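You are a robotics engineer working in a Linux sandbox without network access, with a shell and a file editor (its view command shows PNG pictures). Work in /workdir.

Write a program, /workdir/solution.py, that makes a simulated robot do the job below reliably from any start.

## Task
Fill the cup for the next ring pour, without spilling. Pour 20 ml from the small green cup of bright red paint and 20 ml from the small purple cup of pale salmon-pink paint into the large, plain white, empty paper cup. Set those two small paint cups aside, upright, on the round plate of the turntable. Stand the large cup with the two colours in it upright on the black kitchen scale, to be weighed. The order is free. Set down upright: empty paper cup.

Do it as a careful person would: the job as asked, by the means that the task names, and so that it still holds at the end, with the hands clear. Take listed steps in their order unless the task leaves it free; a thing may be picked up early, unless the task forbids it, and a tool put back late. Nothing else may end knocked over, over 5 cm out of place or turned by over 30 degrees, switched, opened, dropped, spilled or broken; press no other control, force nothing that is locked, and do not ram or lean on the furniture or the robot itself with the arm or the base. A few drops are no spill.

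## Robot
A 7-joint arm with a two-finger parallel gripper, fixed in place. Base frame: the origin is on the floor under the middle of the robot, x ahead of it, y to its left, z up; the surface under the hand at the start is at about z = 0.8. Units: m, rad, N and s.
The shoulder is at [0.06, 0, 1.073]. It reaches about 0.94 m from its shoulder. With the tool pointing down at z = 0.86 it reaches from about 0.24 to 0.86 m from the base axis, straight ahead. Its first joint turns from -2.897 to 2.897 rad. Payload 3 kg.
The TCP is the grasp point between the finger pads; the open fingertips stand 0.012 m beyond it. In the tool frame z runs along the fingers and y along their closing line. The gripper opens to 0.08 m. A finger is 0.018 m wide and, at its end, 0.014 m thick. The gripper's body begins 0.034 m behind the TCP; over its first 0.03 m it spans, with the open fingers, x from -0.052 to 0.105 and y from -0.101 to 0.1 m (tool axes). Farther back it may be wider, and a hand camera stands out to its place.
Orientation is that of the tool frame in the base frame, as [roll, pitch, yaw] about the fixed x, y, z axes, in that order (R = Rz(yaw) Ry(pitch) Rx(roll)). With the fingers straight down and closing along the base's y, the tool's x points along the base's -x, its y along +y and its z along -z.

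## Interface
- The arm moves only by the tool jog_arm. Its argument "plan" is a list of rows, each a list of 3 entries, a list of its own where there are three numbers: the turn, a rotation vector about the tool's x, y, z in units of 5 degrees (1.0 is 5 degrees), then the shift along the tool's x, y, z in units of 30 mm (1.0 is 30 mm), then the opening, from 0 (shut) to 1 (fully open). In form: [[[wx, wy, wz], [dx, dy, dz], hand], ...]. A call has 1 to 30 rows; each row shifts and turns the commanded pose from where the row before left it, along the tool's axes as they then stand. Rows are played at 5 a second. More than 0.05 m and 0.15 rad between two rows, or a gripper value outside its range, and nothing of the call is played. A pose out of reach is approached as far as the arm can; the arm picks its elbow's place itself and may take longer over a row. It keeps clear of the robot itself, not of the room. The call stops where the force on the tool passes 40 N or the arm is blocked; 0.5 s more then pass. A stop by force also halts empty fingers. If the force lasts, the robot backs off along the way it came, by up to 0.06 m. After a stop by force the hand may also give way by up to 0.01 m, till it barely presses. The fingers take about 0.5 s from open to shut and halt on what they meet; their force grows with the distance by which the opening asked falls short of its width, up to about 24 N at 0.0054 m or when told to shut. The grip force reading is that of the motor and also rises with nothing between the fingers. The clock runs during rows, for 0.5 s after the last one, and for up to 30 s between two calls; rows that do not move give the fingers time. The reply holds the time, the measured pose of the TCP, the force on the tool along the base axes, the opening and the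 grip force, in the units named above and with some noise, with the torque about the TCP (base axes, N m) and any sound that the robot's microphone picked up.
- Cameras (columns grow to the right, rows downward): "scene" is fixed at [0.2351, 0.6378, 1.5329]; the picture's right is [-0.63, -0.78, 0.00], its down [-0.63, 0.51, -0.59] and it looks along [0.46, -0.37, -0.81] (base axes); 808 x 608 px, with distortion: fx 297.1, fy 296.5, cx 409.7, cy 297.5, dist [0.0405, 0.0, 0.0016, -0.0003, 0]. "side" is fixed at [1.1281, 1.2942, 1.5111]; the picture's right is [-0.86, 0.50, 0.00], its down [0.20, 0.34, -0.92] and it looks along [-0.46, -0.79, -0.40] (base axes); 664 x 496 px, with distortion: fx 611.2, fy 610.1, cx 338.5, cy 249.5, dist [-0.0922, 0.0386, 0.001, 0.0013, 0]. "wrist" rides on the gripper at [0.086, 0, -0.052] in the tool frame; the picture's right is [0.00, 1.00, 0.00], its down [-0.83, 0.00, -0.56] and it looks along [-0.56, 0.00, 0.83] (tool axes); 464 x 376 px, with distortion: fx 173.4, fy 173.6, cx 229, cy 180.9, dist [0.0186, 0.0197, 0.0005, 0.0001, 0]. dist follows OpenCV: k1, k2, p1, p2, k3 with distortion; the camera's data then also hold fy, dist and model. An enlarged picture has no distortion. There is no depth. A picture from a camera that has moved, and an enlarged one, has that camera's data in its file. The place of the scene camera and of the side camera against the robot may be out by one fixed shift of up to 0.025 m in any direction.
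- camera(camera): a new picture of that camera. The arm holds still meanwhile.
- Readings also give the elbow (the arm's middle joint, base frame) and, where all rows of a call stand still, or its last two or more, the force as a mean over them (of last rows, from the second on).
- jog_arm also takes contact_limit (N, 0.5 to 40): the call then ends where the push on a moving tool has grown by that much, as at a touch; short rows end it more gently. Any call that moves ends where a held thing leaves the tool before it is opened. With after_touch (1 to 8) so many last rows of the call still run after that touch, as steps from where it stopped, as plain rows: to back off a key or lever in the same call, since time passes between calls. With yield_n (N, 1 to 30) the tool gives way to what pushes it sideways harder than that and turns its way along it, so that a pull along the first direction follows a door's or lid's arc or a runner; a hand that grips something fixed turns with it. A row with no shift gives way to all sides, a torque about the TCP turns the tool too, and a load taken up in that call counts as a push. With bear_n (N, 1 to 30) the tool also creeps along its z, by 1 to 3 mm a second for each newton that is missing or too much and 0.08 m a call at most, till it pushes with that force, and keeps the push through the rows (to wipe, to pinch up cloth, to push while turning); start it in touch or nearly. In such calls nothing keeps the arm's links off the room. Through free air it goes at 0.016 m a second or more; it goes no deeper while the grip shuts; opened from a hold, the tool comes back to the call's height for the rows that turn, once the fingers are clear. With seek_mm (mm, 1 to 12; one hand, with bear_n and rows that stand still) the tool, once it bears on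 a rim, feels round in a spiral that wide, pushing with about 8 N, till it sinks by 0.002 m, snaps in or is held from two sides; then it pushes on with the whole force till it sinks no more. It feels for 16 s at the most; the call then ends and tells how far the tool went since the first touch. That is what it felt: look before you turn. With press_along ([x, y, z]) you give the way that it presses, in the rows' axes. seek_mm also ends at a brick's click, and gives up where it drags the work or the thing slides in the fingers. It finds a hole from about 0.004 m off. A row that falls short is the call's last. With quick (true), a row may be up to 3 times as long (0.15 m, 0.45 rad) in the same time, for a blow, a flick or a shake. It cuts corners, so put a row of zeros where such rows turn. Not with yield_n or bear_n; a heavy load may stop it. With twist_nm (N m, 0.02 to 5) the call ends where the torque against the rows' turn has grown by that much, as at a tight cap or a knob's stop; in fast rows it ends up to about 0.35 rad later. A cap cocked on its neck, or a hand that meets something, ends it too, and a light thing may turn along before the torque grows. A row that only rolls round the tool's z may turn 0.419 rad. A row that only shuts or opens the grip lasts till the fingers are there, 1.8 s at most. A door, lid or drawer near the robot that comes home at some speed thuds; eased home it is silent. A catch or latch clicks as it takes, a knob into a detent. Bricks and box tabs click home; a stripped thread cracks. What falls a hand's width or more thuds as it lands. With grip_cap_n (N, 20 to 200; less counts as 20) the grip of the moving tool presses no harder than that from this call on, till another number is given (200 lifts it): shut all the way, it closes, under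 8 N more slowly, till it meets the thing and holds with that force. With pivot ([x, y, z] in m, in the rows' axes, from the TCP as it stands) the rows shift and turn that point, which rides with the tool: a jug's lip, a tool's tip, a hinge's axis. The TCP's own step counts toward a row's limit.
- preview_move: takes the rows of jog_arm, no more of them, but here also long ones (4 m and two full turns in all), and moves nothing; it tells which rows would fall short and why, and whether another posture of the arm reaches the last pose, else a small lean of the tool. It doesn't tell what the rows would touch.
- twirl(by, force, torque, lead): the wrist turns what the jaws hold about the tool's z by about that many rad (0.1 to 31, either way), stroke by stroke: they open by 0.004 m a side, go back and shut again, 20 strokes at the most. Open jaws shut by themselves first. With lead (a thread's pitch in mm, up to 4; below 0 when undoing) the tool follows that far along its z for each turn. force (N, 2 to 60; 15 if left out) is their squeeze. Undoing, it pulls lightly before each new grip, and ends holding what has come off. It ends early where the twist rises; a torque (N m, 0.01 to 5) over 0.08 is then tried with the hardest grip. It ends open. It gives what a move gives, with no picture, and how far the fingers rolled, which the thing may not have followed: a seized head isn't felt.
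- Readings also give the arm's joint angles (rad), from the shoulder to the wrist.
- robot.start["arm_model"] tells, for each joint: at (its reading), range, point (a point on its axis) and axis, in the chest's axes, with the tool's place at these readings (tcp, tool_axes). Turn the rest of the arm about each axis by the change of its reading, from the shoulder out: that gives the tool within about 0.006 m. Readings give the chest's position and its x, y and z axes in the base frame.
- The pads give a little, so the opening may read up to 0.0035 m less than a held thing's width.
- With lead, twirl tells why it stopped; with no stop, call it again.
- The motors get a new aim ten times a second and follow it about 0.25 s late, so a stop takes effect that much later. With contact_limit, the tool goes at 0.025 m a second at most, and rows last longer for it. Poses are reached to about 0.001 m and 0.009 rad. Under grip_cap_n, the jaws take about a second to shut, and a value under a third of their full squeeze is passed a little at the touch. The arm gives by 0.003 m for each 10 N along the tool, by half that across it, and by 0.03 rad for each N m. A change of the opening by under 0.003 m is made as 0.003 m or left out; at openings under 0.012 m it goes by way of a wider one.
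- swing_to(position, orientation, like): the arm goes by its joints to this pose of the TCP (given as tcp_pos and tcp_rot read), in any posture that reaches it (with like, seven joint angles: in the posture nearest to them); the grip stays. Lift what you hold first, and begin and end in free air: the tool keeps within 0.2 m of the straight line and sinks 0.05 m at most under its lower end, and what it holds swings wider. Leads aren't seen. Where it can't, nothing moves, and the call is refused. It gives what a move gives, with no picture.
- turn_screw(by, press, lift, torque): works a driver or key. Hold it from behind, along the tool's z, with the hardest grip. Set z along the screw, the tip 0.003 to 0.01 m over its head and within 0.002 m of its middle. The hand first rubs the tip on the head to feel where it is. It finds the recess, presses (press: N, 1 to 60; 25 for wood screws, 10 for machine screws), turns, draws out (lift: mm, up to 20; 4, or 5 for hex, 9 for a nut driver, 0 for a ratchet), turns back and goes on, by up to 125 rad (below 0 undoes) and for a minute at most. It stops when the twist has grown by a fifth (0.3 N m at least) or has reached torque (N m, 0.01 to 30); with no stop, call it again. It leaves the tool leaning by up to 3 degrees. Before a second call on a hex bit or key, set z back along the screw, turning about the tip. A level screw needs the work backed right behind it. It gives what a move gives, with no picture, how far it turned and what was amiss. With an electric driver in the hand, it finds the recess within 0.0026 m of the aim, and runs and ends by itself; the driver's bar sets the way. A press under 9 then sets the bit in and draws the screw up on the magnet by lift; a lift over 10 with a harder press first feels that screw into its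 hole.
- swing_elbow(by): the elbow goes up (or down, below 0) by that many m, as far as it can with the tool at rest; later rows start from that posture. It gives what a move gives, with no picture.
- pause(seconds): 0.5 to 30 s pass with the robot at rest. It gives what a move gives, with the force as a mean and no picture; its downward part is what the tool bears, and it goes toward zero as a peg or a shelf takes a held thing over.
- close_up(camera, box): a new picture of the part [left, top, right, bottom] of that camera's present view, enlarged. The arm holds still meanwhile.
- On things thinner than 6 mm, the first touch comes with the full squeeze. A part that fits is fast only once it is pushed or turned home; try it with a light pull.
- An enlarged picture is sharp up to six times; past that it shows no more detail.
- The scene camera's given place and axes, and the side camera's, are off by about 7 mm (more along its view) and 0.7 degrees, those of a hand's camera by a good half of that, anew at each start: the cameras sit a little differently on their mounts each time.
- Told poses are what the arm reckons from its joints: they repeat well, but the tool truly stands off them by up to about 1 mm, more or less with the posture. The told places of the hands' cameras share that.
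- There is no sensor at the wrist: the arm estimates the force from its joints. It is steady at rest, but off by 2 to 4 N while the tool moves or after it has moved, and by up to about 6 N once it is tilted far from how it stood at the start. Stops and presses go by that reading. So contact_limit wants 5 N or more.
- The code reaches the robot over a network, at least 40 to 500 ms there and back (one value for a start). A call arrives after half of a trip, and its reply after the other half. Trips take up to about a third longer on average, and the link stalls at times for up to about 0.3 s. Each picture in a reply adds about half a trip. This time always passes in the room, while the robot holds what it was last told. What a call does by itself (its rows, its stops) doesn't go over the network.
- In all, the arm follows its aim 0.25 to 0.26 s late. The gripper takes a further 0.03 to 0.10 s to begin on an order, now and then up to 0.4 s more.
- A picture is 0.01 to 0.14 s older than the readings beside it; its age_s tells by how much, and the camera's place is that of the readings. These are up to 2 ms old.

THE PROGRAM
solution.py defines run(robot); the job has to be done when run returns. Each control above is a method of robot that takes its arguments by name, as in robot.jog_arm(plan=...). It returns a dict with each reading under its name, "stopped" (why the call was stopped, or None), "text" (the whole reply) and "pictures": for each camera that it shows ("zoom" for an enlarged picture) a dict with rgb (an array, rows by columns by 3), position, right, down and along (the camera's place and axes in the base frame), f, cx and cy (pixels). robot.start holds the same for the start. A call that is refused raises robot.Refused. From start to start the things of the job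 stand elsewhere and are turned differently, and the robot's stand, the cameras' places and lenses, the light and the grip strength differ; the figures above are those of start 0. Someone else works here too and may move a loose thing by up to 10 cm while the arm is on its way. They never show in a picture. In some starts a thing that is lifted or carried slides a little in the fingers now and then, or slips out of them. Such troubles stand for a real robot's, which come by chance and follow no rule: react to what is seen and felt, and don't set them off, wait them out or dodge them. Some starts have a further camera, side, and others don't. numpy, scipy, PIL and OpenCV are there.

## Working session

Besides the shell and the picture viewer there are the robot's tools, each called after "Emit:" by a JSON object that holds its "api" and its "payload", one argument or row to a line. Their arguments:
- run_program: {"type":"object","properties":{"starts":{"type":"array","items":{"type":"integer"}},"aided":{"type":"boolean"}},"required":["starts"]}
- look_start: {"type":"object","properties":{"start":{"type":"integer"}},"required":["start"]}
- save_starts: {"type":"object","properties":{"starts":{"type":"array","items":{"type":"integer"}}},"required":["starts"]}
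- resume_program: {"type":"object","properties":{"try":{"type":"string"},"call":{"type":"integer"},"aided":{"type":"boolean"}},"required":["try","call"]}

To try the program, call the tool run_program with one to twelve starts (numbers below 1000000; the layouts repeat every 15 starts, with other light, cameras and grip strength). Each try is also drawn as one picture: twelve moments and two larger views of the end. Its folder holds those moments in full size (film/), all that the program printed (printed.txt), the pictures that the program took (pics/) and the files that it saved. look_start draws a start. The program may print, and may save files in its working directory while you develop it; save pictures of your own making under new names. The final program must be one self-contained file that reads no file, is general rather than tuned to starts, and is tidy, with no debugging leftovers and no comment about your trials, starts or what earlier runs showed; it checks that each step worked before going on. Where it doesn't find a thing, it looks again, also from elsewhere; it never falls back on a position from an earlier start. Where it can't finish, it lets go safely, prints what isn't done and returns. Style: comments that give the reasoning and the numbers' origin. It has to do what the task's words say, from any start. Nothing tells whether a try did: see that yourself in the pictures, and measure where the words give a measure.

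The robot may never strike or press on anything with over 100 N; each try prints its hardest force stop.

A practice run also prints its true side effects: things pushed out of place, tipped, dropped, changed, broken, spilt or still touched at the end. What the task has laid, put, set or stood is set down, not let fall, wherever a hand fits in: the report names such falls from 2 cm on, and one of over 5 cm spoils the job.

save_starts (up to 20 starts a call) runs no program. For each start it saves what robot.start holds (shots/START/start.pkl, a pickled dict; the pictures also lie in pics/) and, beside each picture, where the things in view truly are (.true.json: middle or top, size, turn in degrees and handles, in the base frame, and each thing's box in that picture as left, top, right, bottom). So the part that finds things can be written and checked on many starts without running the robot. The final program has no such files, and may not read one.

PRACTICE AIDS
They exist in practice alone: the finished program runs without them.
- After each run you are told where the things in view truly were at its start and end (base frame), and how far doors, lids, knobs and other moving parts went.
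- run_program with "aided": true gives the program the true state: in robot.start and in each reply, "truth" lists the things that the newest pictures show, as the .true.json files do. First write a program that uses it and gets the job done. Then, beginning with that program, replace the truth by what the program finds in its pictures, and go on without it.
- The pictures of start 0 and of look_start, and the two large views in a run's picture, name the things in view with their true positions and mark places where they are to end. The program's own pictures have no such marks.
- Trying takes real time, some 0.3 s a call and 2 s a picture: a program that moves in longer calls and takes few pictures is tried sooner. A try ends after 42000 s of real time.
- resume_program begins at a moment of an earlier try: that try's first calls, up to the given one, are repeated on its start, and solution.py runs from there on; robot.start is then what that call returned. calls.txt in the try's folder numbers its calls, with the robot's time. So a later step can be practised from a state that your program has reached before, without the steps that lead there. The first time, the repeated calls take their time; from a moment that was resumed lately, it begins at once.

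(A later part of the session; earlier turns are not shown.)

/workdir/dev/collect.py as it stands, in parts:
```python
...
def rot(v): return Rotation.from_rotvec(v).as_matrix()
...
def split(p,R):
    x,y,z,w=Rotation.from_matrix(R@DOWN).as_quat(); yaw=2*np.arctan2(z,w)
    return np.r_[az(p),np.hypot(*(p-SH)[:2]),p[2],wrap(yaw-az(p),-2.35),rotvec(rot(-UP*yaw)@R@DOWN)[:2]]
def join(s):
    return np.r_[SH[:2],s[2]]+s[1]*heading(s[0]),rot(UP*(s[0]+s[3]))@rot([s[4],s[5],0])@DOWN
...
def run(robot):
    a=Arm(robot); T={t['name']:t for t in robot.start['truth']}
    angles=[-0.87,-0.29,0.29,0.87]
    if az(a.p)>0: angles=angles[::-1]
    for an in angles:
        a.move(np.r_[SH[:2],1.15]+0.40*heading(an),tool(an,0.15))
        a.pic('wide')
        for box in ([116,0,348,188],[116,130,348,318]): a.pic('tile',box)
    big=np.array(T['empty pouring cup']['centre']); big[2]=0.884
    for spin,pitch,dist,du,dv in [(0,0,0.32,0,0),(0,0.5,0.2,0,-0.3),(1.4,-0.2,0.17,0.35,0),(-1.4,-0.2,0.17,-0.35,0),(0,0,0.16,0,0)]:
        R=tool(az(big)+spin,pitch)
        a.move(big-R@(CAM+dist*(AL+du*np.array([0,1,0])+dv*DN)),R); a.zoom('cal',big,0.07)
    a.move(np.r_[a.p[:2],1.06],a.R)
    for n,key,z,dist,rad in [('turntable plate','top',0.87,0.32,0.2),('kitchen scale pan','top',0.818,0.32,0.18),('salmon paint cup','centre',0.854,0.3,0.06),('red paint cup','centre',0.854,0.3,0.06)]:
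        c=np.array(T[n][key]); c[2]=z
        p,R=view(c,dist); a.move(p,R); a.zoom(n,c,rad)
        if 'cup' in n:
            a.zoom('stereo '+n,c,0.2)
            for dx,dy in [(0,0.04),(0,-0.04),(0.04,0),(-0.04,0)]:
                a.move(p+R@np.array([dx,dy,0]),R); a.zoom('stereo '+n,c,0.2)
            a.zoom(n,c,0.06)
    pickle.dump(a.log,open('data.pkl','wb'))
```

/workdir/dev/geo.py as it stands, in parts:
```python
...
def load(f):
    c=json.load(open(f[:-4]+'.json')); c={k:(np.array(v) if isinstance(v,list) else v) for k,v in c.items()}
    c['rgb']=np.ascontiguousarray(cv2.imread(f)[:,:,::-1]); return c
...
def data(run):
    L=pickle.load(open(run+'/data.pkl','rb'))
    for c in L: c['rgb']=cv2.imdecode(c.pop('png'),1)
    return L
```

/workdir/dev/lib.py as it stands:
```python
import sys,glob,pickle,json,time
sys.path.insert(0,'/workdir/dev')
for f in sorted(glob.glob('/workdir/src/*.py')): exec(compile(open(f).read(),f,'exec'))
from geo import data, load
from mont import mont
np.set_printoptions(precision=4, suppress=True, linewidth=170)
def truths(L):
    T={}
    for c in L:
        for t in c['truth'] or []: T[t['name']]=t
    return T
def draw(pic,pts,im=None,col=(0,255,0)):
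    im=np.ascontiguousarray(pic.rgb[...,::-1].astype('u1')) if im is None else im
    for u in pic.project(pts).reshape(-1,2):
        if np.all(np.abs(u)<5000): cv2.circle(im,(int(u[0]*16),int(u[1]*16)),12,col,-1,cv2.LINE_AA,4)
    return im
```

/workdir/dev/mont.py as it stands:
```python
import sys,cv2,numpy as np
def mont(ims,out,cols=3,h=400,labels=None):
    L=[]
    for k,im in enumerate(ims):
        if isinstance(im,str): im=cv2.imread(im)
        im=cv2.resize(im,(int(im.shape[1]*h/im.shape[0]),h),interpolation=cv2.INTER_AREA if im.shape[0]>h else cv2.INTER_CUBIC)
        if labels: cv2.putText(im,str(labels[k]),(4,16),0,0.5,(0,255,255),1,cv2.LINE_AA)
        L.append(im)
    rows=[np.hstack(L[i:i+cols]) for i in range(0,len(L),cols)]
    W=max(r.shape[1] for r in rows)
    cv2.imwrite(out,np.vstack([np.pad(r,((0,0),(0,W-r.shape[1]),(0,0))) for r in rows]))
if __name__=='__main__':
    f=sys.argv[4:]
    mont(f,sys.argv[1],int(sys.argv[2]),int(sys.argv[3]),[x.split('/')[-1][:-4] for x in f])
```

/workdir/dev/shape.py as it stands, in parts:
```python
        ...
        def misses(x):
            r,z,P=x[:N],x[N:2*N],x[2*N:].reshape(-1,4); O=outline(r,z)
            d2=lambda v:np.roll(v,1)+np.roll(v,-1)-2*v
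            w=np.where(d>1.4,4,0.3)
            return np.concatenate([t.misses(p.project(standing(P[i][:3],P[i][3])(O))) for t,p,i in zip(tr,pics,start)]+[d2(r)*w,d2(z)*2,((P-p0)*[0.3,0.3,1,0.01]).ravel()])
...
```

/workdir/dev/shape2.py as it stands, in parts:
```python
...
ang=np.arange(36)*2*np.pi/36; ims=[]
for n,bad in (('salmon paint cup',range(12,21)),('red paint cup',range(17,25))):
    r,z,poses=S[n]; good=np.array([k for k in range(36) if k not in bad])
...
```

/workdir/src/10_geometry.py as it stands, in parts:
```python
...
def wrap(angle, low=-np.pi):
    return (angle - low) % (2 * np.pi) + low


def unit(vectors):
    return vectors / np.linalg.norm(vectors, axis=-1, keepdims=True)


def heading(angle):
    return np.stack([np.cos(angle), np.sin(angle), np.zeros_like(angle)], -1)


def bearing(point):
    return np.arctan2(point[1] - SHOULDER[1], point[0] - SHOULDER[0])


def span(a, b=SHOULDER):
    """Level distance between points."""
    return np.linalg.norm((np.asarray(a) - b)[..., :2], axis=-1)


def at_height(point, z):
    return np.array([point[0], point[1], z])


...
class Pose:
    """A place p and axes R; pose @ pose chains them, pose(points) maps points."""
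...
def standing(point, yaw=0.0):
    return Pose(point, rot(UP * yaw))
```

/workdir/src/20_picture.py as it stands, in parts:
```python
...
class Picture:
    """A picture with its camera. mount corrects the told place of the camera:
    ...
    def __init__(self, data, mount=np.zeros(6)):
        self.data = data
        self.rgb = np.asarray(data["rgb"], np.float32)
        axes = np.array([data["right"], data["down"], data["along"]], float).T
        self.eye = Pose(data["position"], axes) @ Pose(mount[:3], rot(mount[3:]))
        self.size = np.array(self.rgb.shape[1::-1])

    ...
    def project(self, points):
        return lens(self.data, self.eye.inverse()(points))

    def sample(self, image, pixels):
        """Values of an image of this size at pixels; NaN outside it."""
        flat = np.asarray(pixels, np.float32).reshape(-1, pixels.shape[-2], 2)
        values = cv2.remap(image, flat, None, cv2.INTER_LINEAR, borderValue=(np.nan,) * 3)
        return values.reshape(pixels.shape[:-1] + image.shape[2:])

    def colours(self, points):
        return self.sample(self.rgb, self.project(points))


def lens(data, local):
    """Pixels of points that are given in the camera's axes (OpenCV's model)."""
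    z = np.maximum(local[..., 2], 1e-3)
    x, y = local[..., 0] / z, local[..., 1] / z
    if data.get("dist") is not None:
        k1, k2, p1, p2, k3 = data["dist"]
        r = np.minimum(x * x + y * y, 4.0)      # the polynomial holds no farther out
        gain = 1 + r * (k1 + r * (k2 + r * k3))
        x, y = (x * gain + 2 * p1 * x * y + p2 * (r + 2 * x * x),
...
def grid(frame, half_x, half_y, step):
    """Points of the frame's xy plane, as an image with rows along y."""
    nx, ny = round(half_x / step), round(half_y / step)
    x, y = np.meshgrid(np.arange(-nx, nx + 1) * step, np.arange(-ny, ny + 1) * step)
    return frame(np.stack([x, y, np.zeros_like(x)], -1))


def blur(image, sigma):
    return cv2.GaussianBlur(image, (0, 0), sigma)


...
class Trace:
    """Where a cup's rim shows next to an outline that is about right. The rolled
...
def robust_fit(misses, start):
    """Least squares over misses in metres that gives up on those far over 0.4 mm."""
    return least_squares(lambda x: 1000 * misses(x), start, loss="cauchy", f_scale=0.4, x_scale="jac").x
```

View /workdir/v/a.png

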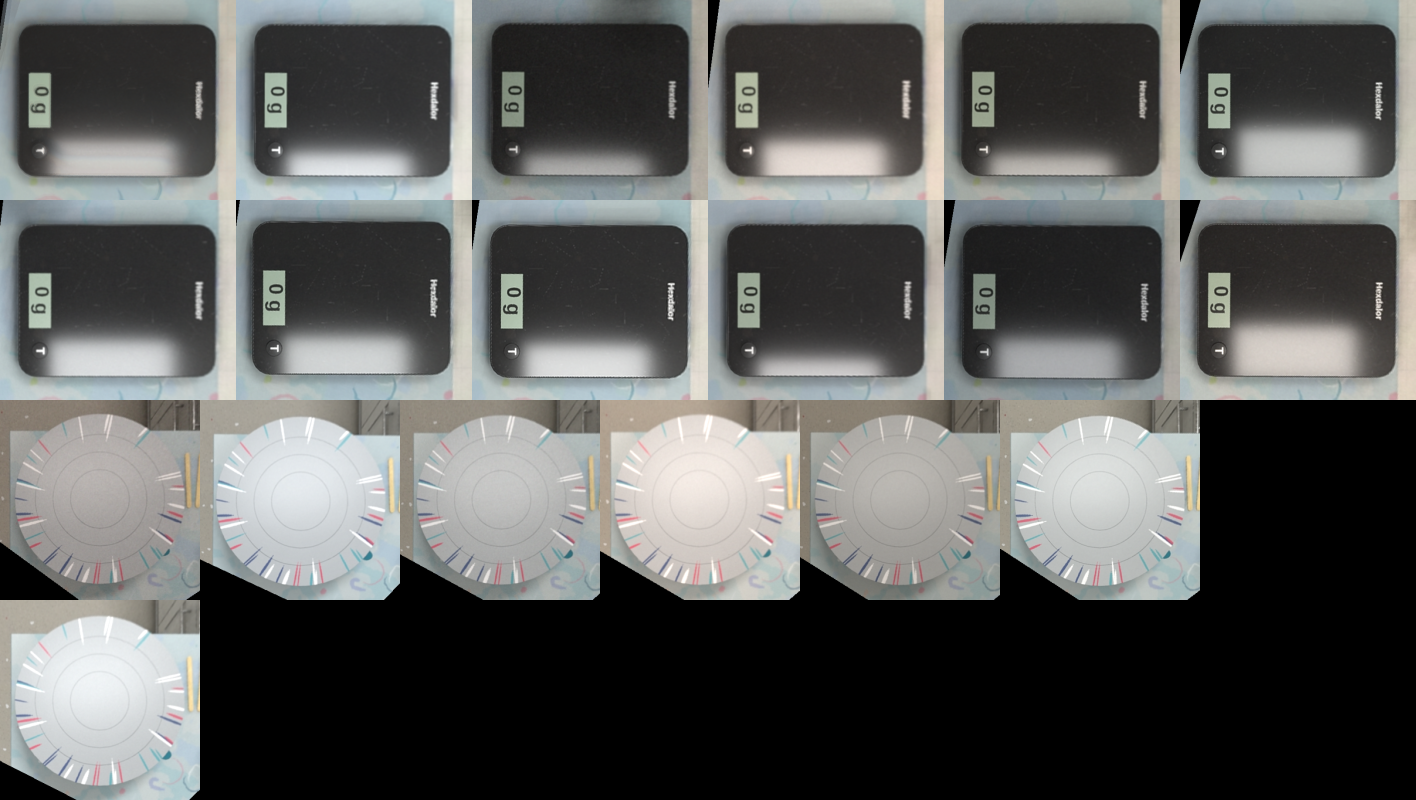

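```bash
cd /workdir && cat > src/15_hand.py <<'E'
# ------------------------------------------------------------------ the hand

CAMERA = np.array([0.086, 0.0, -0.052])     # the wrist camera, in tool axes
LOOK = np.array([-0.563, 0.0, 0.827])       # its line of sight
OPEN = 0.08


def hand_boxes(opening):
    """The hand as boxes (low corner, high corner) in tool axes. The sizes are
    those of the data sheet, and for the finger's flare those seen in pictures."""
    half = opening / 2
    finger = np.array([[[-0.009, half, -0.005], [0.009, half + 0.014, 0.012]],
                       [[-0.011, half, -0.015], [0.011, half + 0.021, -0.005]],
                       [[-0.012, half, -0.036], [0.012, half + 0.028, -0.015]]])
    body = [[[-0.022, -0.101, -0.105], [0.022, 0.101, -0.034]],
            [[-0.052, -0.017, -0.105], [-0.02, 0.017, -0.044]],
            [[0.02, -0.014, -0.105], [0.108, 0.014, -0.052]],       # camera and stalk
            [[-0.05, -0.05, -0.27], [0.05, 0.05, -0.105]]]          # wrist
    return np.concatenate([finger, np.sort(finger * [1, -1, 1], axis=1), body])


def corners(boxes):
    """The eight corners of each box."""
    pick = np.indices((2, 2, 2)).reshape(3, -1).T
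    return boxes[:, pick, [0, 1, 2]]


def gap(boxes, points):
    """The least distance between the boxes and each of the points."""
    outside = np.maximum(boxes[:, None, 0] - points, points - boxes[:, None, 1])
    return np.linalg.norm(np.maximum(outside, 0), axis=-1).min(0)


def hand_outlines(opening):
    """The convex parts that stand in the wrist camera's view: fingers and body."""
    parts = corners(hand_boxes(opening))
    return [parts[:3].reshape(-1, 3), parts[3:6].reshape(-1, 3), parts[6]]
E
cat > src/30_things.py <<'E'
# ------------------------------------------------------------------ the things
# Their sizes and colours were measured on enlarged wrist pictures.

TABLE = 0.8
PAN = TABLE + 0.018                 # top of the scale
PLATE = TABLE + 0.07                # top of the turntable
PLATE_RADIUS = 0.144
SCALE_HALF = (0.109, 0.084)         # the scale's frame: x leads away from the display
LCD_MIDDLE, LCD_HALF = np.array([-0.0865, 0.0, 0.0]), (0.0125, 0.0303)
PAN_MIDDLE = np.array([0.018, 0.0, 0.0])


def circle(radius, z=0.0, count=72):
    return heading(np.arange(count) * 2 * np.pi / count) * np.reshape(radius, (-1, 1)) + UP * z


def rectangle(half, count):
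    """Points on a rectangle's sides, short of its corners, and their outward normals."""
    run = np.linspace(-0.8, 0.8, count)[:, None]
    normals = heading(np.arange(4) * np.pi / 2)
    points = [(n + run * np.cross(UP, n)) * [*half, 0] for n in normals]
    return np.concatenate(points), np.repeat(normals, count, 0)


class Cup:
    """A kind of cup. Its frame lies in the middle of its foot, x towards the spout.
    radii: of the rim in mm, evenly all round; smeared: the arc in degrees where
    paint hides the white of the rim."""

    def __init__(self, name, height, foot, radii, smeared=(0, 0), paint=None, wall=None):
        self.name, self.height, self.foot, self.paint, self.wall = name, height, foot, paint, wall
        degrees = np.arange(72) * 5
        self.radii = np.interp(degrees, np.arange(len(radii)) * 360 / len(radii), radii, period=360) / 1000
        self.rim = circle(self.radii, height)
        self.white = (degrees < smeared[0]) | (degrees >= smeared[1])
        self.normals = unit(np.cross(np.roll(self.rim, -1, 0) - np.roll(self.rim, 1, 0), UP))
        self.top = UP * height

    def shell(self, levels=6):
        """Points all over the outer wall."""
        foot = circle(self.foot)
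        return np.concatenate([foot + (self.rim - foot) * t for t in np.linspace(0, 1, levels)])[::2]

    def has_paint(self, rgb):
        """Both paints are of a pure red hue (green and blue alike); they differ in
        saturation. Rose and magenta are bluer than that, and gold is yellower."""
        r, g, b = np.moveaxis(rgb + 1, -1, 0)
        saturation, hue = 1 - g / r, (b - g) / np.maximum(r - g, 1)
        return (r > 50) & (saturation > self.paint[0]) & (saturation < self.paint[1]) & (np.abs(hue) < 0.15)


def is_green(rgb):
    r, g, b = np.moveaxis(rgb + 3, -1, 0)
    return (r < 0.88 * g) & (b < 0.95 * g)


def is_purple(rgb):
    r, g, b = np.moveaxis(rgb + 3, -1, 0)
    return (r > 1.12 * g) & (b > g) & (r < 1.6 * b)


BIG = Cup("large white cup", 0.0845, 0.030, [41.7])
RED = Cup("green cup of red paint", 0.055, 0.0205,
          [36.7, 34.4, 31.9, 29.2, 26.8, 26.2, 26.9, 27.2, 27.2, 27.0, 26.8, 26.6,
           26.5, 26.4, 26.4, 26.5, 26.7, 27.0, 27.3, 27.7, 28.0, 28.2, 28.4, 28.3,
           28.0, 27.5, 27.0, 26.3, 25.2, 23.9, 22.4, 21.5, 23.6, 26.1, 29.3, 33.7],
          smeared=(160, 240), paint=(0.72, 1.01), wall=is_green)
SALMON = Cup("purple cup of salmon paint", 0.055, 0.0205,
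             [40.7, 38.2, 34.7, 30.8, 27.3, 24.7, 23.1, 23.5, 24.2, 25.1, 26.0, 26.7,
              27.1, 27.2, 27.1, 26.9, 26.5, 26.1, 25.7, 25.3, 25.0, 24.8, 24.7, 24.7,
              24.8, 24.9, 25.0, 25.2, 25.3, 25.3, 25.1, 24.4, 24.1, 27.5, 32.2, 37.4],
             smeared=(105, 195), paint=(0.33, 0.62), wall=is_purple)
E
python3 - <<'E'
import re
s=open('/workdir/src/20_picture.py').read()
s=s.replace('''    def colours(self, points):
        return self.sample(self.rgb, self.project(points))
''','''    def colours(self, points):
        return self.sample(self.rgb, self.project(points))

    def hide(self, parts):
        """Blanks what convex parts, given by their corners, cover."""
        covered = np.zeros(self.rgb.shape[:2], np.uint8)
        for points in parts:
            hull = cv2.convexHull(np.clip(self.project(points), -2e4, 2e4).astype(np.int32))
            cv2.fillConvexPoly(covered, hull, 1)
        self.rgb[covered > 0] = np.nan
        return self
''').replace('self.rgb = np.asarray(data["rgb"], np.float32)','self.rgb = np.array(data["rgb"], np.float32)')
open('/workdir/src/20_picture.py','w').write(s)
E
cat > src/40_find.py <<'E'
# ------------------------------------------------------------------ finding


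class Plane:
    """A picture redrawn as from straight above: true to scale at the middle's height."""

    WAYS = 16

    def __init__(self, picture, middle, half, step):
        self.step = step
        self.points = grid(Pose(middle), half, half, step)
        self.rgb = picture.colours(self.points)
        self.light = np.log(blur(self.rgb[..., 1], 0.6) + 15)

    def beside(self, image, offset):
        """For each place, the image's value at that offset from it."""
        shift = np.float32([[1, 0, -offset[0] / self.step], [0, 1, -offset[1] / self.step]])
        return cv2.warpAffine(image, shift, image.shape[1::-1], borderValue=(np.nan,) * 3)

    def line(self, way):
        """Up to 1 where a thin light line crosses this way."""
        sides = [self.beside(self.light, way * reach) for reach in (-0.0025, 0.0025)]
        return np.clip((self.light - np.maximum(*sides)) / 0.06, -0.3, 1)

    def edge(self, way):
        """Up to 1 where it gets lighter this way, down to -1 where it gets darker."""
        ahead, behind = (self.beside(self.light, way * self.step * k) for k in (1, -1))
        return np.clip((ahead - behind) / 0.25, -1, 1)

    def match(self, response, points, ways, yaws):
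        """For each place: a pattern's best mean response over the yaws, and that yaw."""
        margin = int(np.linalg.norm(points[:, :2], axis=1).max() / self.step) + 2
        angles = np.arange(self.WAYS) * 2 * np.pi / self.WAYS
        maps = [np.pad(np.nan_to_num(response(way)), margin) for way in heading(angles)]
        rows, columns = self.light.shape
        totals = np.zeros((len(yaws), rows, columns), np.float32)
        for total, yaw in zip(totals, yaws):
            offsets = np.rint(standing(np.zeros(3), yaw)(points) / self.step).astype(int) + margin
            which = np.rint((np.arctan2(ways[:, 1], ways[:, 0]) + yaw) / angles[1]).astype(int) % self.WAYS
            for (x, y, _), k in zip(offsets, which):
                total += maps[k][y:y + rows, x:x + columns]
        return totals.max(0) / len(points), np.asarray(yaws)[totals.argmax(0)]

    def mean(self, image, radius):
        """The mean over a disc round each place; what isn't seen counts as 0."""
        size = 2 * round(radius / self.step) + 1
        disc = cv2.getStructuringElement(cv2.MORPH_ELLIPSE, (size, size)).astype(np.float32)
        return cv2.filter2D(np.nan_to_num(image.astype(np.float32)), -1, disc / disc.sum())

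    def peaks(self, score, least, apart=0.04):
        """Rows and columns of the score's peaks, the highest first."""
        rows, columns = np.nonzero((score > least) & (score == ndimage.maximum_filter(score, apart / self.step)))
        return sorted(zip(rows, columns), key=lambda at: -score[at])


def turns(count):
    return np.arange(count) * 2 * np.pi / count


def spot_big(picture, middle, half):
    """A light ring round a colourless hollow. Like the other spot functions it
    gives (score, pose) for likely places within half of the middle."""
    plane = Plane(picture, at_height(middle, middle[2] + BIG.height), half, 0.0015)
    ring = np.max([plane.match(plane.line, BIG.rim * size, BIG.normals, [0.0])[0]
                   for size in (0.96, 1.0, 1.04)], 0)       # the told camera place may be 4 % out
    tint = np.ptp(plane.rgb, axis=-1) / (plane.rgb.max(-1) + 10)
    score = ring * plane.mean(tint < 0.25, 0.035)
    return [(score[at], Pose(plane.points[at] - BIG.top)) for at in plane.peaks(score, 0.25)]


def wall_share(picture, cup, foot):
    """How much of the wall that faces the camera has the cup's colour."""
    facing = heading(np.arctan2(*(picture.eye.p - foot)[1::-1]) + np.linspace(-0.7, 0.7, 9))
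    wall = np.array([foot + UP * z + facing * (cup.foot + 0.08 * z) for z in np.linspace(0.008, 0.04, 6)])
    return cup.wall(picture.colours(wall)).mean()


def spot_small(cup, picture, middle, half):
    """A disc of the paint's colour, no larger than the cup, over a wall of the cup's colour."""
    plane = Plane(picture, at_height(middle, middle[2] + cup.height), half, 0.002)
    paint = cup.has_paint(plane.rgb)
    disc = plane.mean(paint, 0.022) - np.maximum(plane.mean(paint, 0.05) - 0.3, 0)
    feet = [(disc[at], plane.points[at] - cup.top) for at in plane.peaks(disc, 0.3)]
    return [(score * (0.3 + wall_share(picture, cup, foot)), Pose(foot)) for score, foot in feet]


def spot_plate(picture, middle, half):
    """A smooth disc with streaks that run outwards along its border."""
    plane = Plane(picture, middle, half, 0.003)
    ways = circle(1.0)
    sideways = np.cross(UP, ways)

    def change(way):
        return np.abs(plane.edge(way))

    def mean_change(radius, directions):
        return plane.match(change, ways * radius, directions, [0.0])[0]

    streaks = blur(mean_change(0.9 * PLATE_RADIUS, sideways) - mean_change(0.9 * PLATE_RADIUS, ways), 1)
    rough = plane.mean(np.maximum(change(ways[0]), change(ways[18])), 0.6 * PLATE_RADIUS)
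    score = 2 * streaks + 0.5 * mean_change(PLATE_RADIUS, ways) - 2 * rough
    return [(score[at], Pose(plane.points[at])) for at in plane.peaks(score, 0.15, 0.2)]


def spot_scale(picture, middle, half):
    """A dark rectangle with the light display at one end."""
    plane = Plane(picture, middle, half, 0.003)
    (case, outwards), (lcd, inwards) = rectangle(SCALE_HALF, 6), rectangle(LCD_HALF, 6)
    score, yaw = plane.match(plane.edge, np.r_[case, lcd + LCD_MIDDLE], np.r_[outwards, -inwards], turns(90))
    return [(score[at], standing(plane.points[at], yaw[at])) for at in plane.peaks(score, 0.45, 0.2)]
E
cat >> dev/lib.py <<'E'
MOUNTS=pickle.load(open('/workdir/dev/mounts.pkl','rb'))
def pic(d,mount=np.zeros(6),opening=0.08):
    return Picture(d,np.array(mount[:6])).hide([Pose(d['p'],d['R'])(x) for x in hand_outlines(opening)])
def u8(im,gain=1.): return np.ascontiguousarray(np.clip(np.nan_to_num(im)[...,::-1]*gain,0,255).astype('u1'))
E
cat > /tmp/a.py <<'E'
exec(open('/workdir/dev/lib.py').read())
from functools import partial
for s in range(12):
    L=data(f'runs/009_start{s}'); T=truths(L); t0=time.time(); line=''
    for n,key,f,z,tags in [('empty pouring cup','centre',spot_big,TABLE,['tile']),('red paint cup','centre',partial(spot_small,RED),TABLE,['tile']),('salmon paint cup','centre',partial(spot_small,SALMON),TABLE,['tile']),('turntable plate','top',spot_plate,PLATE,['wide']),('kitchen scale','centre',spot_scale,PAN,['wide'])]:
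        C=[]
        for d in L[:12]:
            if d['tag'] not in tags: continue
            C+=f(pic(d),at_height(SHOULDER+0.58*heading(bearing(d['p'])),z),0.42)
        good=[(sc,span(p.p,T[n][key])) for sc,p in C if span(p.p,T[n][key])<0.03]; bad=[sc for sc,p in C if span(p.p,T[n][key])>=0.03]
        g=max(good,default=(0,0)); line+=f' {n[:6]} {g[0]:.2f}({g[1]*1000:2.0f},{len(good)})/{max(bad,default=0):.2f}'
    print(s,line,round(time.time()-t0,1))
    if s==0: mont([u8(pic(L[k]).rgb) for k in (3,5)],'v/a.png',2,376)
E
python3 /tmp/a.py 2>&1 | grep -v Warn
```

```text
0  empty  0.82( 1,1)/0.00 red pa 0.72( 5,1)/0.22 salmon 1.24( 6,4)/0.47 turnta 0.39( 1,2)/0.23 kitche 0.91( 2,4)/0.57 3.4
1  empty  0.85( 7,2)/0.34 red pa 0.86(11,1)/0.00 salmon 0.80( 4,2)/0.49 turnta 0.33(10,1)/0.23 kitche 0.62( 9,2)/0.47 3.2
2  empty  0.78( 4,2)/0.32 red pa 0.88( 6,1)/0.19 salmon 1.02( 7,1)/0.51 turnta 0.36( 1,1)/0.25 kitche 1.00( 6,5)/0.55 3.1
3  empty  0.84( 5,4)/0.00 red pa 0.72(10,1)/0.20 salmon 1.06(10,5)/0.34 turnta 0.33( 5,2)/0.25 kitche 1.00( 7,4)/0.55 3.1
4  empty  0.78( 9,3)/0.00 red pa 0.72( 7,1)/0.25 salmon 1.05( 1,1)/0.39 turnta 0.36( 5,1)/0.23 kitche 1.00(11,3)/0.58 3.3
5  empty  0.80( 5,4)/0.00 red pa 0.43( 6,1)/0.20 salmon 1.12( 7,6)/0.50 turnta 0.44( 5,2)/0.25 kitche 0.94( 6,5)/0.55 3.2
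6  empty  0.83( 7,2)/0.00 red pa 1.15(12,4)/0.00 salmon 0.98(11,4)/0.54 turnta 0.39(12,3)/0.19 kitche 0.95( 7,1)/0.55 3.1
7  empty  0.72( 5,2)/0.58 red pa 0.99( 8,1)/0.15 salmon 1.10( 7,5)/0.46 turnta 0.37( 5,2)/0.24 kitche 1.00( 3,3)/0.55 3.1
8  empty  0.75(11,2)/0.39 red pa 0.64(12,1)/0.13 salmon 1.13(13,1)/0.48 turnta 0.29(11,2)/0.28 kitche 0.99( 5,3)/0.55 3.1
9  empty  0.54( 2,2)/0.48 red pa 0.85( 7,1)/0.00 salmon 1.17( 4,6)/0.55 turnta 0.38( 3,1)/0.21 kitche 0.67( 5,2)/0.48 3.0
10  empty  0.72( 3,2)/0.00 red pa 1.20( 2,1)/0.00 salmon 1.03( 4,2)/0.49 turnta 0.44( 2,2)/0.25 kitche 0.90( 4,2)/0.47 3.1
11  empty  0.85( 5,1)/0.00 red pa 0.97( 9,1)/0.19 salmon 1.09(11,4)/0.45 turnta 0.44( 4,2)/0.27 kitche 0.94( 3,2)/0.48 3.1
```

View /workdir/v/a.png

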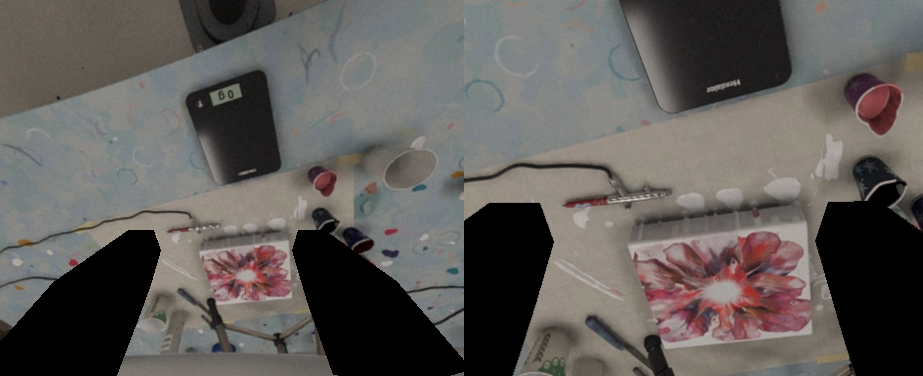

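```bash
cd /workdir && python3 - <<'E'
s=open('src/15_hand.py').read()
s=s.replace('''    parts = corners(hand_boxes(opening))
''','''    parts = np.maximum(corners(hand_boxes(opening)), [-1, -1, CAMERA[2]])
''')
open('src/15_hand.py','w').write(s)
s=open('src/40_find.py').read()
s=s.replace('''    rough = plane.mean(np.maximum(change(ways[0]), change(ways[18])), 0.6 * PLATE_RADIUS)
    score = 2 * streaks + 0.5 * mean_change(PLATE_RADIUS, ways) - 2 * rough
''','''    smooth = plane.mean(np.maximum(change(ways[0]), change(ways[18])) < 0.25, 0.7 * PLATE_RADIUS)
    score = (3 * streaks + 0.5 * mean_change(PLATE_RADIUS, ways)) * smooth ** 4
''')
s+='''

def fit_rim(picture, cup, place, start, slack=None, reaches=(0.003, 0.002, 0.0012)):
    """Fits place(x), a cup's pose, to its rim in the picture. slack says how far x
    may stray from start at the price of one miss of a millimetre. Gives the pose
    and the share of the white rim that bears it out."""
    x = np.array(start, float)
    weight = 0 if slack is None else 0.001 / np.array(slack)
    for reach in reaches:
        trace = Trace(picture, place(x)(cup.rim), reach)
        trace.found &= cup.white
        x = robust_fit(lambda y: np.r_[trace.misses(picture.project(place(y)(cup.rim))), (y - start) * weight], x)
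    return place(x), trace.share(picture.project(place(x)(cup.rim))) / cup.white.mean()


def measure_cup(cup, picture, near, half=0.02):
    """The pose of a cup that stands within half of near; None if it isn't there."""
    plane = Plane(picture, near + cup.top, half + 0.05, 0.001)
    yaws = [0.0] if cup is BIG else turns(60)
    score, yaw = plane.match(plane.line, cup.rim[cup.white], cup.normals[cup.white], yaws)
    if cup is not BIG:
        score *= plane.mean(cup.has_paint(plane.rgb), 0.018)
    score[span(plane.points, near) > half] = 0
    at = np.unravel_index(score.argmax(), score.shape)
    start = [*plane.points[at][:2], yaw[at]]
    pose, share = fit_rim(picture, cup, lambda x: standing([x[0], x[1], near[2]], x[2]), start, [0.01, 0.01, 0.3])
    DEBUG[:] = [score[at], share]
    return pose if score[at] > 0.2 and share > 0.5 else None
'''
open('src/40_find.py','w').write(s)
E
cat > /tmp/a.py <<'E'
exec(open('/workdir/dev/lib.py').read())
DEBUG=[]
for s in range(12):
    L=data(f'runs/009_start{s}'); T=truths(L); t0=time.time(); line=''
    C=[]
    for d in L:
        if d['tag'] in('wide','turntable plate','stereo red paint cup','kitchen scale pan'): C+=[(sc,span(p.p,T['turntable plate']['top']),d['tag']) for sc,p in spot_plate(pic(d),at_height(SHOULDER+0.58*heading(bearing(d['p'])),PLATE),0.42)]
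    line+='plate wide %.2f close %.2f bad %.2f |'%(max([c[0] for c in C if c[1]<0.03 and c[2]=='wide']),max([c[0] for c in C if c[1]<0.03 and c[2]!='wide']),max([c[0] for c in C if c[1]>0.03],default=0))
    for cup,n,off in [(RED,'red paint cup',17.6),(SALMON,'salmon paint cup',61),(BIG,'empty pouring cup',0)]:
        for d in [d for d in L if d['tag']==n or (cup is BIG and d is L[12])]:
            c=at_height(T[n]['centre'],TABLE); p=pic(d,MOUNTS[s]); P=measure_cup(cup,p,c)
            line+=' %.2f %.2f'%tuple(DEBUG)
            if P is not None and cup is not BIG: line+=' y%3.0f w%.1f,'%(np.degrees(wrap(P.yaw-np.radians(T[n]['yaw']+off))),wall_share(p,cup,P.p))
        line+=' |'
    bad=[]
    for d in L:
        if not d['tag'].startswith('stereo'): continue
        for n in ['rose paint cup','magenta paint cup','gold paint cup','wet painting']:
            if n in T:
                for cup in(RED,SALMON):
                    measure_cup(cup,pic(d,MOUNTS[s]),at_height(T[n]['centre'],TABLE)); bad.append(DEBUG[:])
    print(s,line,'bad',max(bad)[0].round(2),round(time.time()-t0,1))
E
python3 /tmp/a.py 2>&1 | grep -v Warn
```

```text
0 plate wide 0.62 close 0.74 bad 0.17 | 0.91 0.96 y  0 w1.0, 0.95 0.98 y  0 w1.0, | 0.82 0.98 y -0 w0.8, 0.89 0.98 y -0 w0.5, | 0.99 1.00 | bad 0.33 4.2
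Traceback (most recent call last):
  File "/tmp/a.py", line 8, in <module>
    line+='plate wide %.2f close %.2f bad %.2f |'%(max([c[0] for c in C if c[1]<0.03 and c[2]=='wide']),max([c[0] for c in C if c[1]<0.03 and c[2]!='wide']),max([c[0] for c in C if c[1]>0.03],default=0))
                                                   ~~~^^^^^^^^^^^^^^^^^^^^^^^^^^^^^^^^^^^^^^^^^^^^^^^^^
ValueError: max() iterable argument is empty
```

```bash
cd /workdir && sed -i "s/c\[2\]=='wide'\])/c[2]=='wide'],default=0)/" /tmp/a.py && python3 /tmp/a.py 2>&1 | grep -v Warn
```

```text
0 plate wide 0.62 close 0.74 bad 0.17 | 0.91 0.96 y  0 w1.0, 0.95 0.98 y  0 w1.0, | 0.82 0.98 y -0 w0.8, 0.89 0.98 y -0 w0.5, | 0.99 1.00 | bad 0.33 4.4
1 plate wide 0.00 close 0.77 bad 0.18 | 0.93 1.00 y -0 w1.0, 0.98 1.00 y -0 w0.9, | 0.91 1.00 y -0 w0.4, 0.94 0.96 y -0 w0.2, | 0.98 1.00 | bad 0.36 4.2
2 plate wide 0.00 close 0.79 bad 0.21 | 0.91 1.00 y  0 w0.9, 0.93 1.00 y  0 w0.9, | 0.93 0.98 y  0 w0.7, 0.96 0.98 y  1 w0.5, | 0.96 1.00 | bad 0.25 4.3
3 plate wide 0.20 close 0.75 bad 0.23 | 0.98 1.00 y  0 w1.0, 0.98 1.00 y  0 w1.0, | 0.85 0.98 y  0 w0.7, 0.86 0.98 y  0 w0.1, | 0.93 1.00 | bad 0.23 4.2
4 plate wide 0.28 close 0.77 bad 0.26 | 0.95 0.98 y  1 w1.0, 0.95 1.00 y  1 w1.0, | 0.89 0.98 y  0 w0.6, 0.97 1.00 y  0 w0.4, | 0.97 1.00 | bad 0.26 4.2
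5 plate wide 0.56 close 0.74 bad 0.22 | 0.95 1.00 y  0 w0.9, 0.94 1.00 y  0 w0.8, | 0.91 1.00 y -0 w0.8, 0.95 1.00 y  0 w0.6, | 0.85 0.93 | bad 0.3 4.1
6 plate wide 0.55 close 0.68 bad 0.31 | 0.93 0.98 y  0 w1.0, 0.92 0.98 y  0 w0.8, | 0.73 1.00 y  1 w0.8, 0.79 1.00 y  0 w0.5, | 0.97 1.00 | bad 0.17 4.1
7 plate wide 0.22 close 0.67 bad 0.22 | 0.83 1.00 y -0 w0.7, 0.81 1.00 y -0 w0.6, | 0.88 1.00 y -0 w0.7, 0.89 1.00 y -0 w0.5, | 0.93 1.00 | bad 0.31 4.4
8 plate wide 0.24 close 0.53 bad 0.22 | 0.96 1.00 y  0 w0.7, 0.93 1.00 y  0 w0.6, | 0.94 1.00 y -0 w0.6, 0.96 1.00 y  0 w0.4, | 0.98 0.99 | bad 0.28 4.6
9 plate wide 0.00 close 0.71 bad 0.27 | 0.96 1.00 y  0 w0.6, 0.93 0.98 y  0 w0.3, | 0.78 0.98 y -0 w0.9, 0.90 0.98 y -0 w0.7, | 0.96 1.00 | bad 0.28 4.4
10 plate wide 0.16 close 0.77 bad 0.17 | 0.90 0.96 y -0 w1.0, 0.93 1.00 y -0 w0.9, | 0.87 0.98 y  0 w0.8, 0.96 0.98 y  0 w0.6, | 0.98 1.00 | bad 0.21 4.6
11 plate wide 0.43 close 0.73 bad 0.19 | 0.96 0.98 y -0 w1.0, 0.96 0.98 y -0 w0.9, | 0.74 0.96 y -0 w0.8, 0.80 0.96 y -0 w0.6, | 0.98 1.00 | bad 0.34 4.6
```

View /workdir/v/a.png

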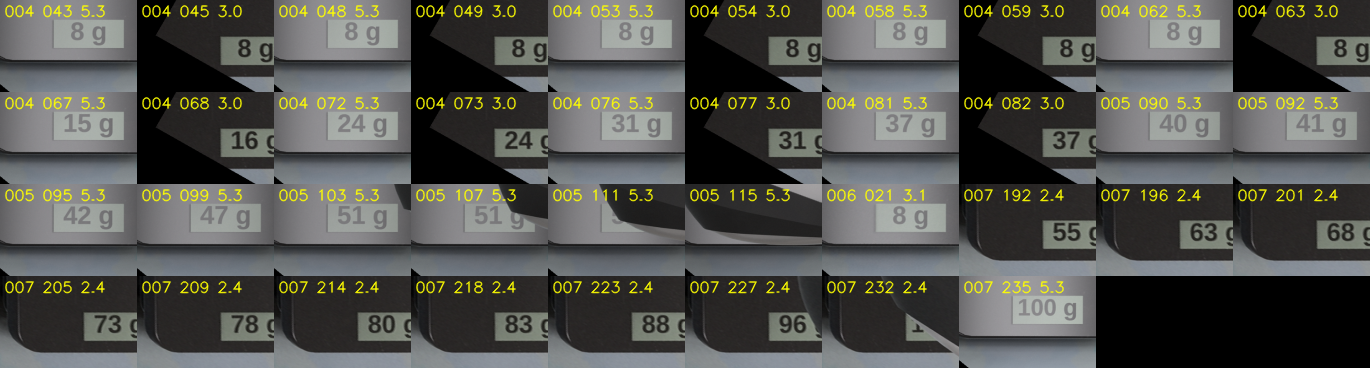

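```bash
cd /workdir && cat > dev/glyphs.py <<'E'
exec(open('/workdir/dev/lib.py').read())
from scipy.optimize import minimize
F=Pose([0.45-0.0865,-0.1,PAN],rot(UP*-np.pi/2))
V={'004':{43:8,45:8,67:15,68:16,72:24,73:24,76:31,77:31,81:37,82:37},'005':{90:40,92:41,95:42,99:47,103:51},'007':{192:55,196:63,201:68,205:73,209:78,214:80,218:83,223:88,227:96}}
S=0.00025; out=[]
for r,vs in V.items():
  for k,v in vs.items():
    p=Picture(load(glob.glob(f'runs/{r}_start0/pics/{k:03d}*zoom*.png')[0]))
    im=np.nan_to_num(p.colours(grid(F,0.1,0.05,S))[::-1]); gr=blur(im[...,1]-0.5*im[...,0]-0.5*im[...,2],3)
    m=(gr>0.5*np.percentile(gr,99)).astype('u1'); m=cv2.morphologyEx(m,cv2.MORPH_CLOSE,np.ones((25,25)))
    n,lab,st,_=cv2.connectedComponentsWithStats(m); j=1+st[1:,4].argmax(); x,y,w,h=st[j,:4]
    q0=np.float32([[x,y],[x+w,y],[x+w,y+h],[x,y+h]]); G=blur(im[...,1],1.0)
    W,H=242,100; dst=np.float32([[0,0],[W,0],[W,H],[0,H]])-0.5
    def warp(q,pad=0): return cv2.warpPerspective(G,cv2.getPerspectiveTransform(np.float32(q).reshape(4,2),dst+pad),(W+2*pad,H+2*pad))
    def cost(q):
        a=warp(q,4); return -(np.mean(a[4:6,8:-8]-a[2:4,8:-8])+np.mean(a[-6:-4,8:-8]-a[-4:-2,8:-8])+np.mean(a[8:-8,4:6]-a[8:-8,2:4])+np.mean(a[8:-8,-6:-4]-a[8:-8,-4:-2]))
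    q=minimize(cost,q0.ravel().astype(float),method='Powell',bounds=[(a-10,a+10) for a in q0.ravel()]).x
    a=warp(q); bg=blur(cv2.morphologyEx(a,cv2.MORPH_CLOSE,np.ones((25,25))),5); d=(bg-a)[6:-6,6:-6]; d=np.pad(np.clip((d-np.percentile(d,40))/(np.percentile(d,94)-np.percentile(d,40)),0,1),6)
    out.append((v,d))
pickle.dump(out,open('dev/lcd.pkl','wb'))
mont([cv2.cvtColor((255-255*d).astype('u1'),cv2.COLOR_GRAY2BGR) for v,d in out],'v/a.png',6,80)
two=np.mean([d for v,d in out if v>9],0); one=np.mean([d for v,d in out if v<10],0)
for a in(two,one):
    print(np.where(np.diff((a.max(0)>0.25)*1))[0]+1, np.where(np.diff((a[:,:135].max(1)>0.4)*1))[0]+1,np.where(np.diff((a[:,140:].max(1)>0.4)*1))[0]+1)
E
python3 dev/glyphs.py 2>&1 | grep -v Warn
```

```text
[ 35  80  84 128 157 204] [ 9 72] [23 91]
[ 59 105 133 179] [ 9 73] [23 91]
```

View /workdir/v/a.png

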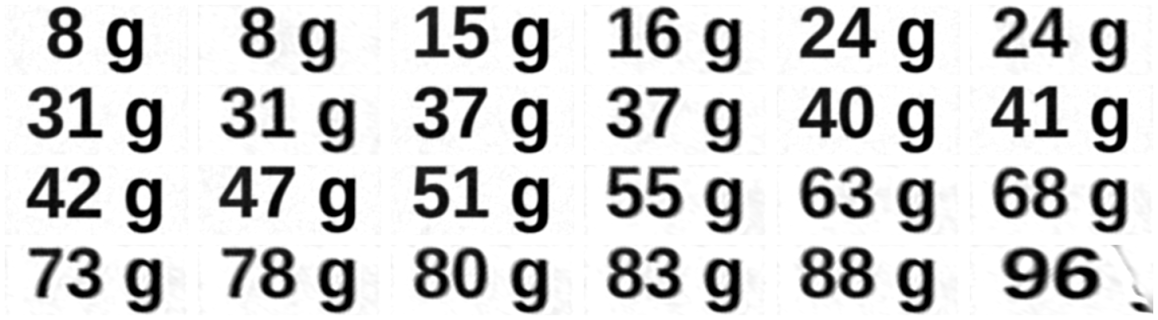

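```bash
cd /workdir && sed -i "s/^    q=minimize(cost/    q=q if v==96 else minimize(cost/" dev/glyphs.py && cat >> dev/glyphs.py <<'E'
G=[[] for _ in range(10)]
for v,d in out:
    for ch,x0 in (zip(str(v),(33,82)) if v>9 else [(str(v),57.5)]):
        c=cv2.getRectSubPix(d,(49,69),(x0+24,6+34)); G[int(ch)].append(cv2.resize(c,(10,14),interpolation=cv2.INTER_AREA))
art=np.hstack([np.mean(g,0) for g in G])
txt='\n'.join(''.join('.:+#'[int(np.clip(round(x*3.15),0,3))] for x in r) for r in art)
open('src/45_display.py','w').write('''# ------------------------------------------------------------------ the display

# The scale's digits as they show in an enlarged picture, in cells of 1.225 mm.
DIGITS = """
'''+txt+'''
"""
FIELD_HALF, FIELD_STEP = (0.0141, 0.0098), 0.001225 / 2
FIELD = Pose(LCD_MIDDLE + [0.0025, 0.0101, 0.0], [[0, -1, 0], [-1, 0, 0], [0, 0, -1]])   # left of the "g"


def number_patterns():
    """0 to 99 as they fill the field: the text is centred, so one digit stands midway."""
    art = np.float32([[".:+#".index(mark) for mark in row] for row in DIGITS.split()])
    digits = np.hsplit(cv2.resize(art, None, fx=2, fy=2, interpolation=cv2.INTER_CUBIC), 10)
    texts = [np.hstack([digits[int(d)] for d in str(number)]) for number in range(100)]
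    return [np.pad(text, ((1, 2), (23 - text.shape[1] // 2, 21 - text.shape[1] // 2))) for text in texts]


PATTERNS = number_patterns()


def read_grams(picture, scale):
    """The number on the display, or None unless one pattern clearly fits best."""
    slack = 0.004                    # for the error of the scale's pose
    grey = picture.colours(grid(scale @ FIELD, FIELD_HALF[0] + slack, FIELD_HALF[1] + slack, FIELD_STEP))[..., 1]
    if np.isnan(grey).mean() > 0.3:
        return None
    ink = -np.nan_to_num(grey, nan=np.nanmedian(grey))
    fits = np.array([cv2.matchTemplate(ink, pattern, cv2.TM_CCOEFF_NORMED).max() for pattern in PATTERNS])
    second, best = np.argsort(fits)[-2:]
    DEBUG[:] = fits[best], fits[second], second
    return int(best) if fits[best] > 0.8 and fits[best] - fits[second] > 0.005 else None
''')
print(txt)
E
python3 dev/glyphs.py 2>&1 | tail -14
cat >> src/40_find.py <<'E'


def measure_scale(picture, near):
    """The scale's pose, from the edges of its case and above all of its display."""
    found = spot_scale(picture, at_height(near, PAN), 0.2)
    if not found or found[0][0] < 0.65:
        return None
    rough = found[0][1]
    (case, outwards), (lcd, inwards) = rectangle(SCALE_HALF, 6), rectangle(LCD_HALF, 12)
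    points, ways = np.r_[case, lcd + LCD_MIDDLE], np.r_[outwards, -inwards]
    offsets = np.linspace(-0.005, 0.005, 41)
    light = picture.colours(rough(points[:, None] + ways[:, None] * offsets[:, None]))[..., 1]
    rise = np.nan_to_num(ndimage.gaussian_filter1d(light, 2, axis=1, order=1))
    edges = points + ways * offsets[rise.argmax(1), None]
    x = robust_fit(lambda x: np.sum((standing([*x[:2], 0], x[2])(points) - edges) * ways, 1), np.zeros(3))
    return rough @ standing([*x[:2], 0], x[2])


def measure_plate(picture, near):
    found = spot_plate(picture, at_height(near, PLATE), 0.26)
    return found[0][1] if found and found[0][0] > 0.42 else None
E
cat > /tmp/a.py <<'E'
exec(open('/workdir/dev/lib.py').read())
DEBUG=[]
for s in range(12):
    L=data(f'runs/009_start{s}'); T=truths(L); t=T['kitchen scale']
    d=[d for d in L if d['tag']=='kitchen scale pan'][0]; p=pic(d,MOUNTS[s])
    P=measure_scale(p,t['centre']); g=read_grams(p,P)
    d=[d for d in L if d['tag']=='turntable plate'][0]; Q=measure_plate(pic(d,MOUNTS[s]),T['turntable plate']['top'])
    print(s,(P.p-t['centre'])[:2],round(np.degrees(P.yaw)-t['yaw']-90,1),g,np.round(DEBUG,3),(Q.p-T['turntable plate']['top'])[:2])
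V={'004':{43:8,45:8,67:15,68:16,72:24,73:24,76:31,77:31,81:37,82:37},'005':{90:40,92:41,95:42,99:47,103:51},'007':{192:55,196:63,201:68,205:73,209:78,214:80,218:83,223:88,227:96}}
for r,vs in V.items():
  for k,v in vs.items():
    p=Picture(load(glob.glob(f'runs/{r}_start0/pics/{k:03d}*zoom*.png')[0])); best=[]
    for dx in np.arange(-0.02,0.02,0.005):
      for dy in np.arange(-0.05,0,0.005):
        DEBUG[:]=[0,0,0]; g=read_grams(p,Pose([0.45+dx,-0.1+dy,PAN])); best.append((DEBUG[0],DEBUG[1],DEBUG[2],g or -1))
    print(v,np.round(max(best),2),end='; ')
E
python3 /tmp/a.py 2>&1 | grep -v Warn
```

```text
...::::.......:::......::::......::::........:::...::::::::.....:::....::::::::....::::......::::...
..+####:....:+##+....:+####+...:+####+......:###:..+######+...:+###+..:########:.:+####+...:+####+..
.+##++##:..+####+....+##++##+..+#+++##+.....+###:..+#+:::::..:##++##+.:+++++###:.+#+::##+..+##++##:.
.+#+..+#+..++:+#+...:##:..+##.:##:..+#+....:#+##:..+#:.......+#+..:+:.......+#+.:##:..+##.:##:..+#+.
:##:..+#+..:..+#+....::...+##..::...+#+...:#+:##:..##:.:....:##:...........:##:.:##:..:##.:##:..:##:
:##:..:##.....+#+........:+#+......:##+...+#::##:.:##+###+..:##::++:.......+#:...+#+::+#+.:##:..:##:
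:##:..:##:....+#+.......:+##:....:###+...:#+.:##:.:#######+.:#######:.....+#+:....+####+..:##+.:+##:
:##:..:##:....+#+......:+##:.....:###+:..+#:.:##:.:++:..+##::##+::###....:##:....:##++##:..+#######:
:##:..:##:....+#+.....:###:........:+#+.+#+:::##:.......:##::##:..:##:...:##:...:##:..:##:..+##++##:
:##:..+##.....+#+....:+#+:.....::...:##:+########+......:##::##:..:##:...+#+....:##:..:##:......:##:
.##:..+#+.....+#+....+#+:.....:##:..:##:++++++##++:##:..:##:.+#+..:##:..:##:....:##:..:##:.:+:..+#+.
.+##++##:..+++###++::###+++++::###++##+......:##:.:###++##+..:##++##+...:##:.....##+::+#+:.+##++##:.
..+####+...########::########:.:#####+:......:##:..:#####+:...+####+:...:##:.....:######:..:#####+..
...:+::....::::::::.:::::::::....:++:.........::.....::::......::+:......::........:+:::.....:+::...
0 [0.0017 0.0008] 0.2 0 [0.964 0.857 6.   ] [0.    0.003]
1 [-0.     -0.0009] -0.4 0 [0.966 0.856 6.   ] [ 0.    -0.003]
2 [0.0014 0.0002] -0.3 0 [0.965 0.857 6.   ] [0.003 0.   ]
3 [-0.001  -0.0001] 0.1 0 [0.977 0.871 6.   ] [-0.003  0.003]
4 [-0.0006  0.0003] -0.3 0 [0.964 0.853 6.   ] [0. 0.]
5 [-0.0008 -0.0013] -0.2 0 [0.966 0.855 6.   ] [0. 0.]
6 [-0.0007 -0.001 ] 0.1 0 [0.967 0.86  6.   ] [0. 0.]
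7 [-0.0021  0.0019] -0.2 0 [0.968 0.861 6.   ] [-0.003  0.003]
8 [-0.0001 -0.0019] -0.3 0 [0.961 0.854 6.   ] [0. 0.]
9 [ 0.0011 -0.0007] -0.2 0 [0.966 0.852 9.   ] [0. 0.]
10 [ 0.0005 -0.0035] -1.2 0 [0.973 0.861 6.   ] [0.    0.003]
11 [-0.0008 -0.001 ] -0.5 0 [0.959 0.852 6.   ] [0. 0.]
8 [0.95 0.86 6.   8.  ]; 8 [0.96 0.87 6.   8.  ]; 15 [ 0.93  0.83 16.   15.  ]; 16 [ 0.95  0.88 15.   16.  ]; 24 [ 0.95  0.82 34.   24.  ]; 24 [ 0.95  0.85 34.   24.  ]; 31 [ 0.94  0.87 81.   31.  ]; 31 [ 0.95  0.87 81.   31.  ]; 37 [ 0.94  0.87 87.   37.  ]; 37 [ 0.95  0.87 87.   37.  ]; 40 [ 0.95  0.87 49.   40.  ]; 41 [ 0.94  0.75 42.   41.  ]; 42 [ 0.95  0.82 43.   42.  ]; 47 [ 0.93  0.77 42.   47.  ]; 51 [ 0.94  0.84 61.   51.  ]; 55 [ 0.96  0.87 56.   55.  ]; 63 [ 0.96  0.9  83.   63.  ]; 68 [ 0.96  0.9  88.   68.  ]; 73 [ 0.96  0.87 78.   73.  ]; 78 [ 0.97  0.88 76.   78.  ]; 80 [ 0.96  0.88 60.   80.  ]; 83 [ 0.96  0.88 63.   83.  ]; 88 [ 0.96  0.89 86.   88.  ]; 96 [ 0.96  0.89 98.   96.  ]; 
```

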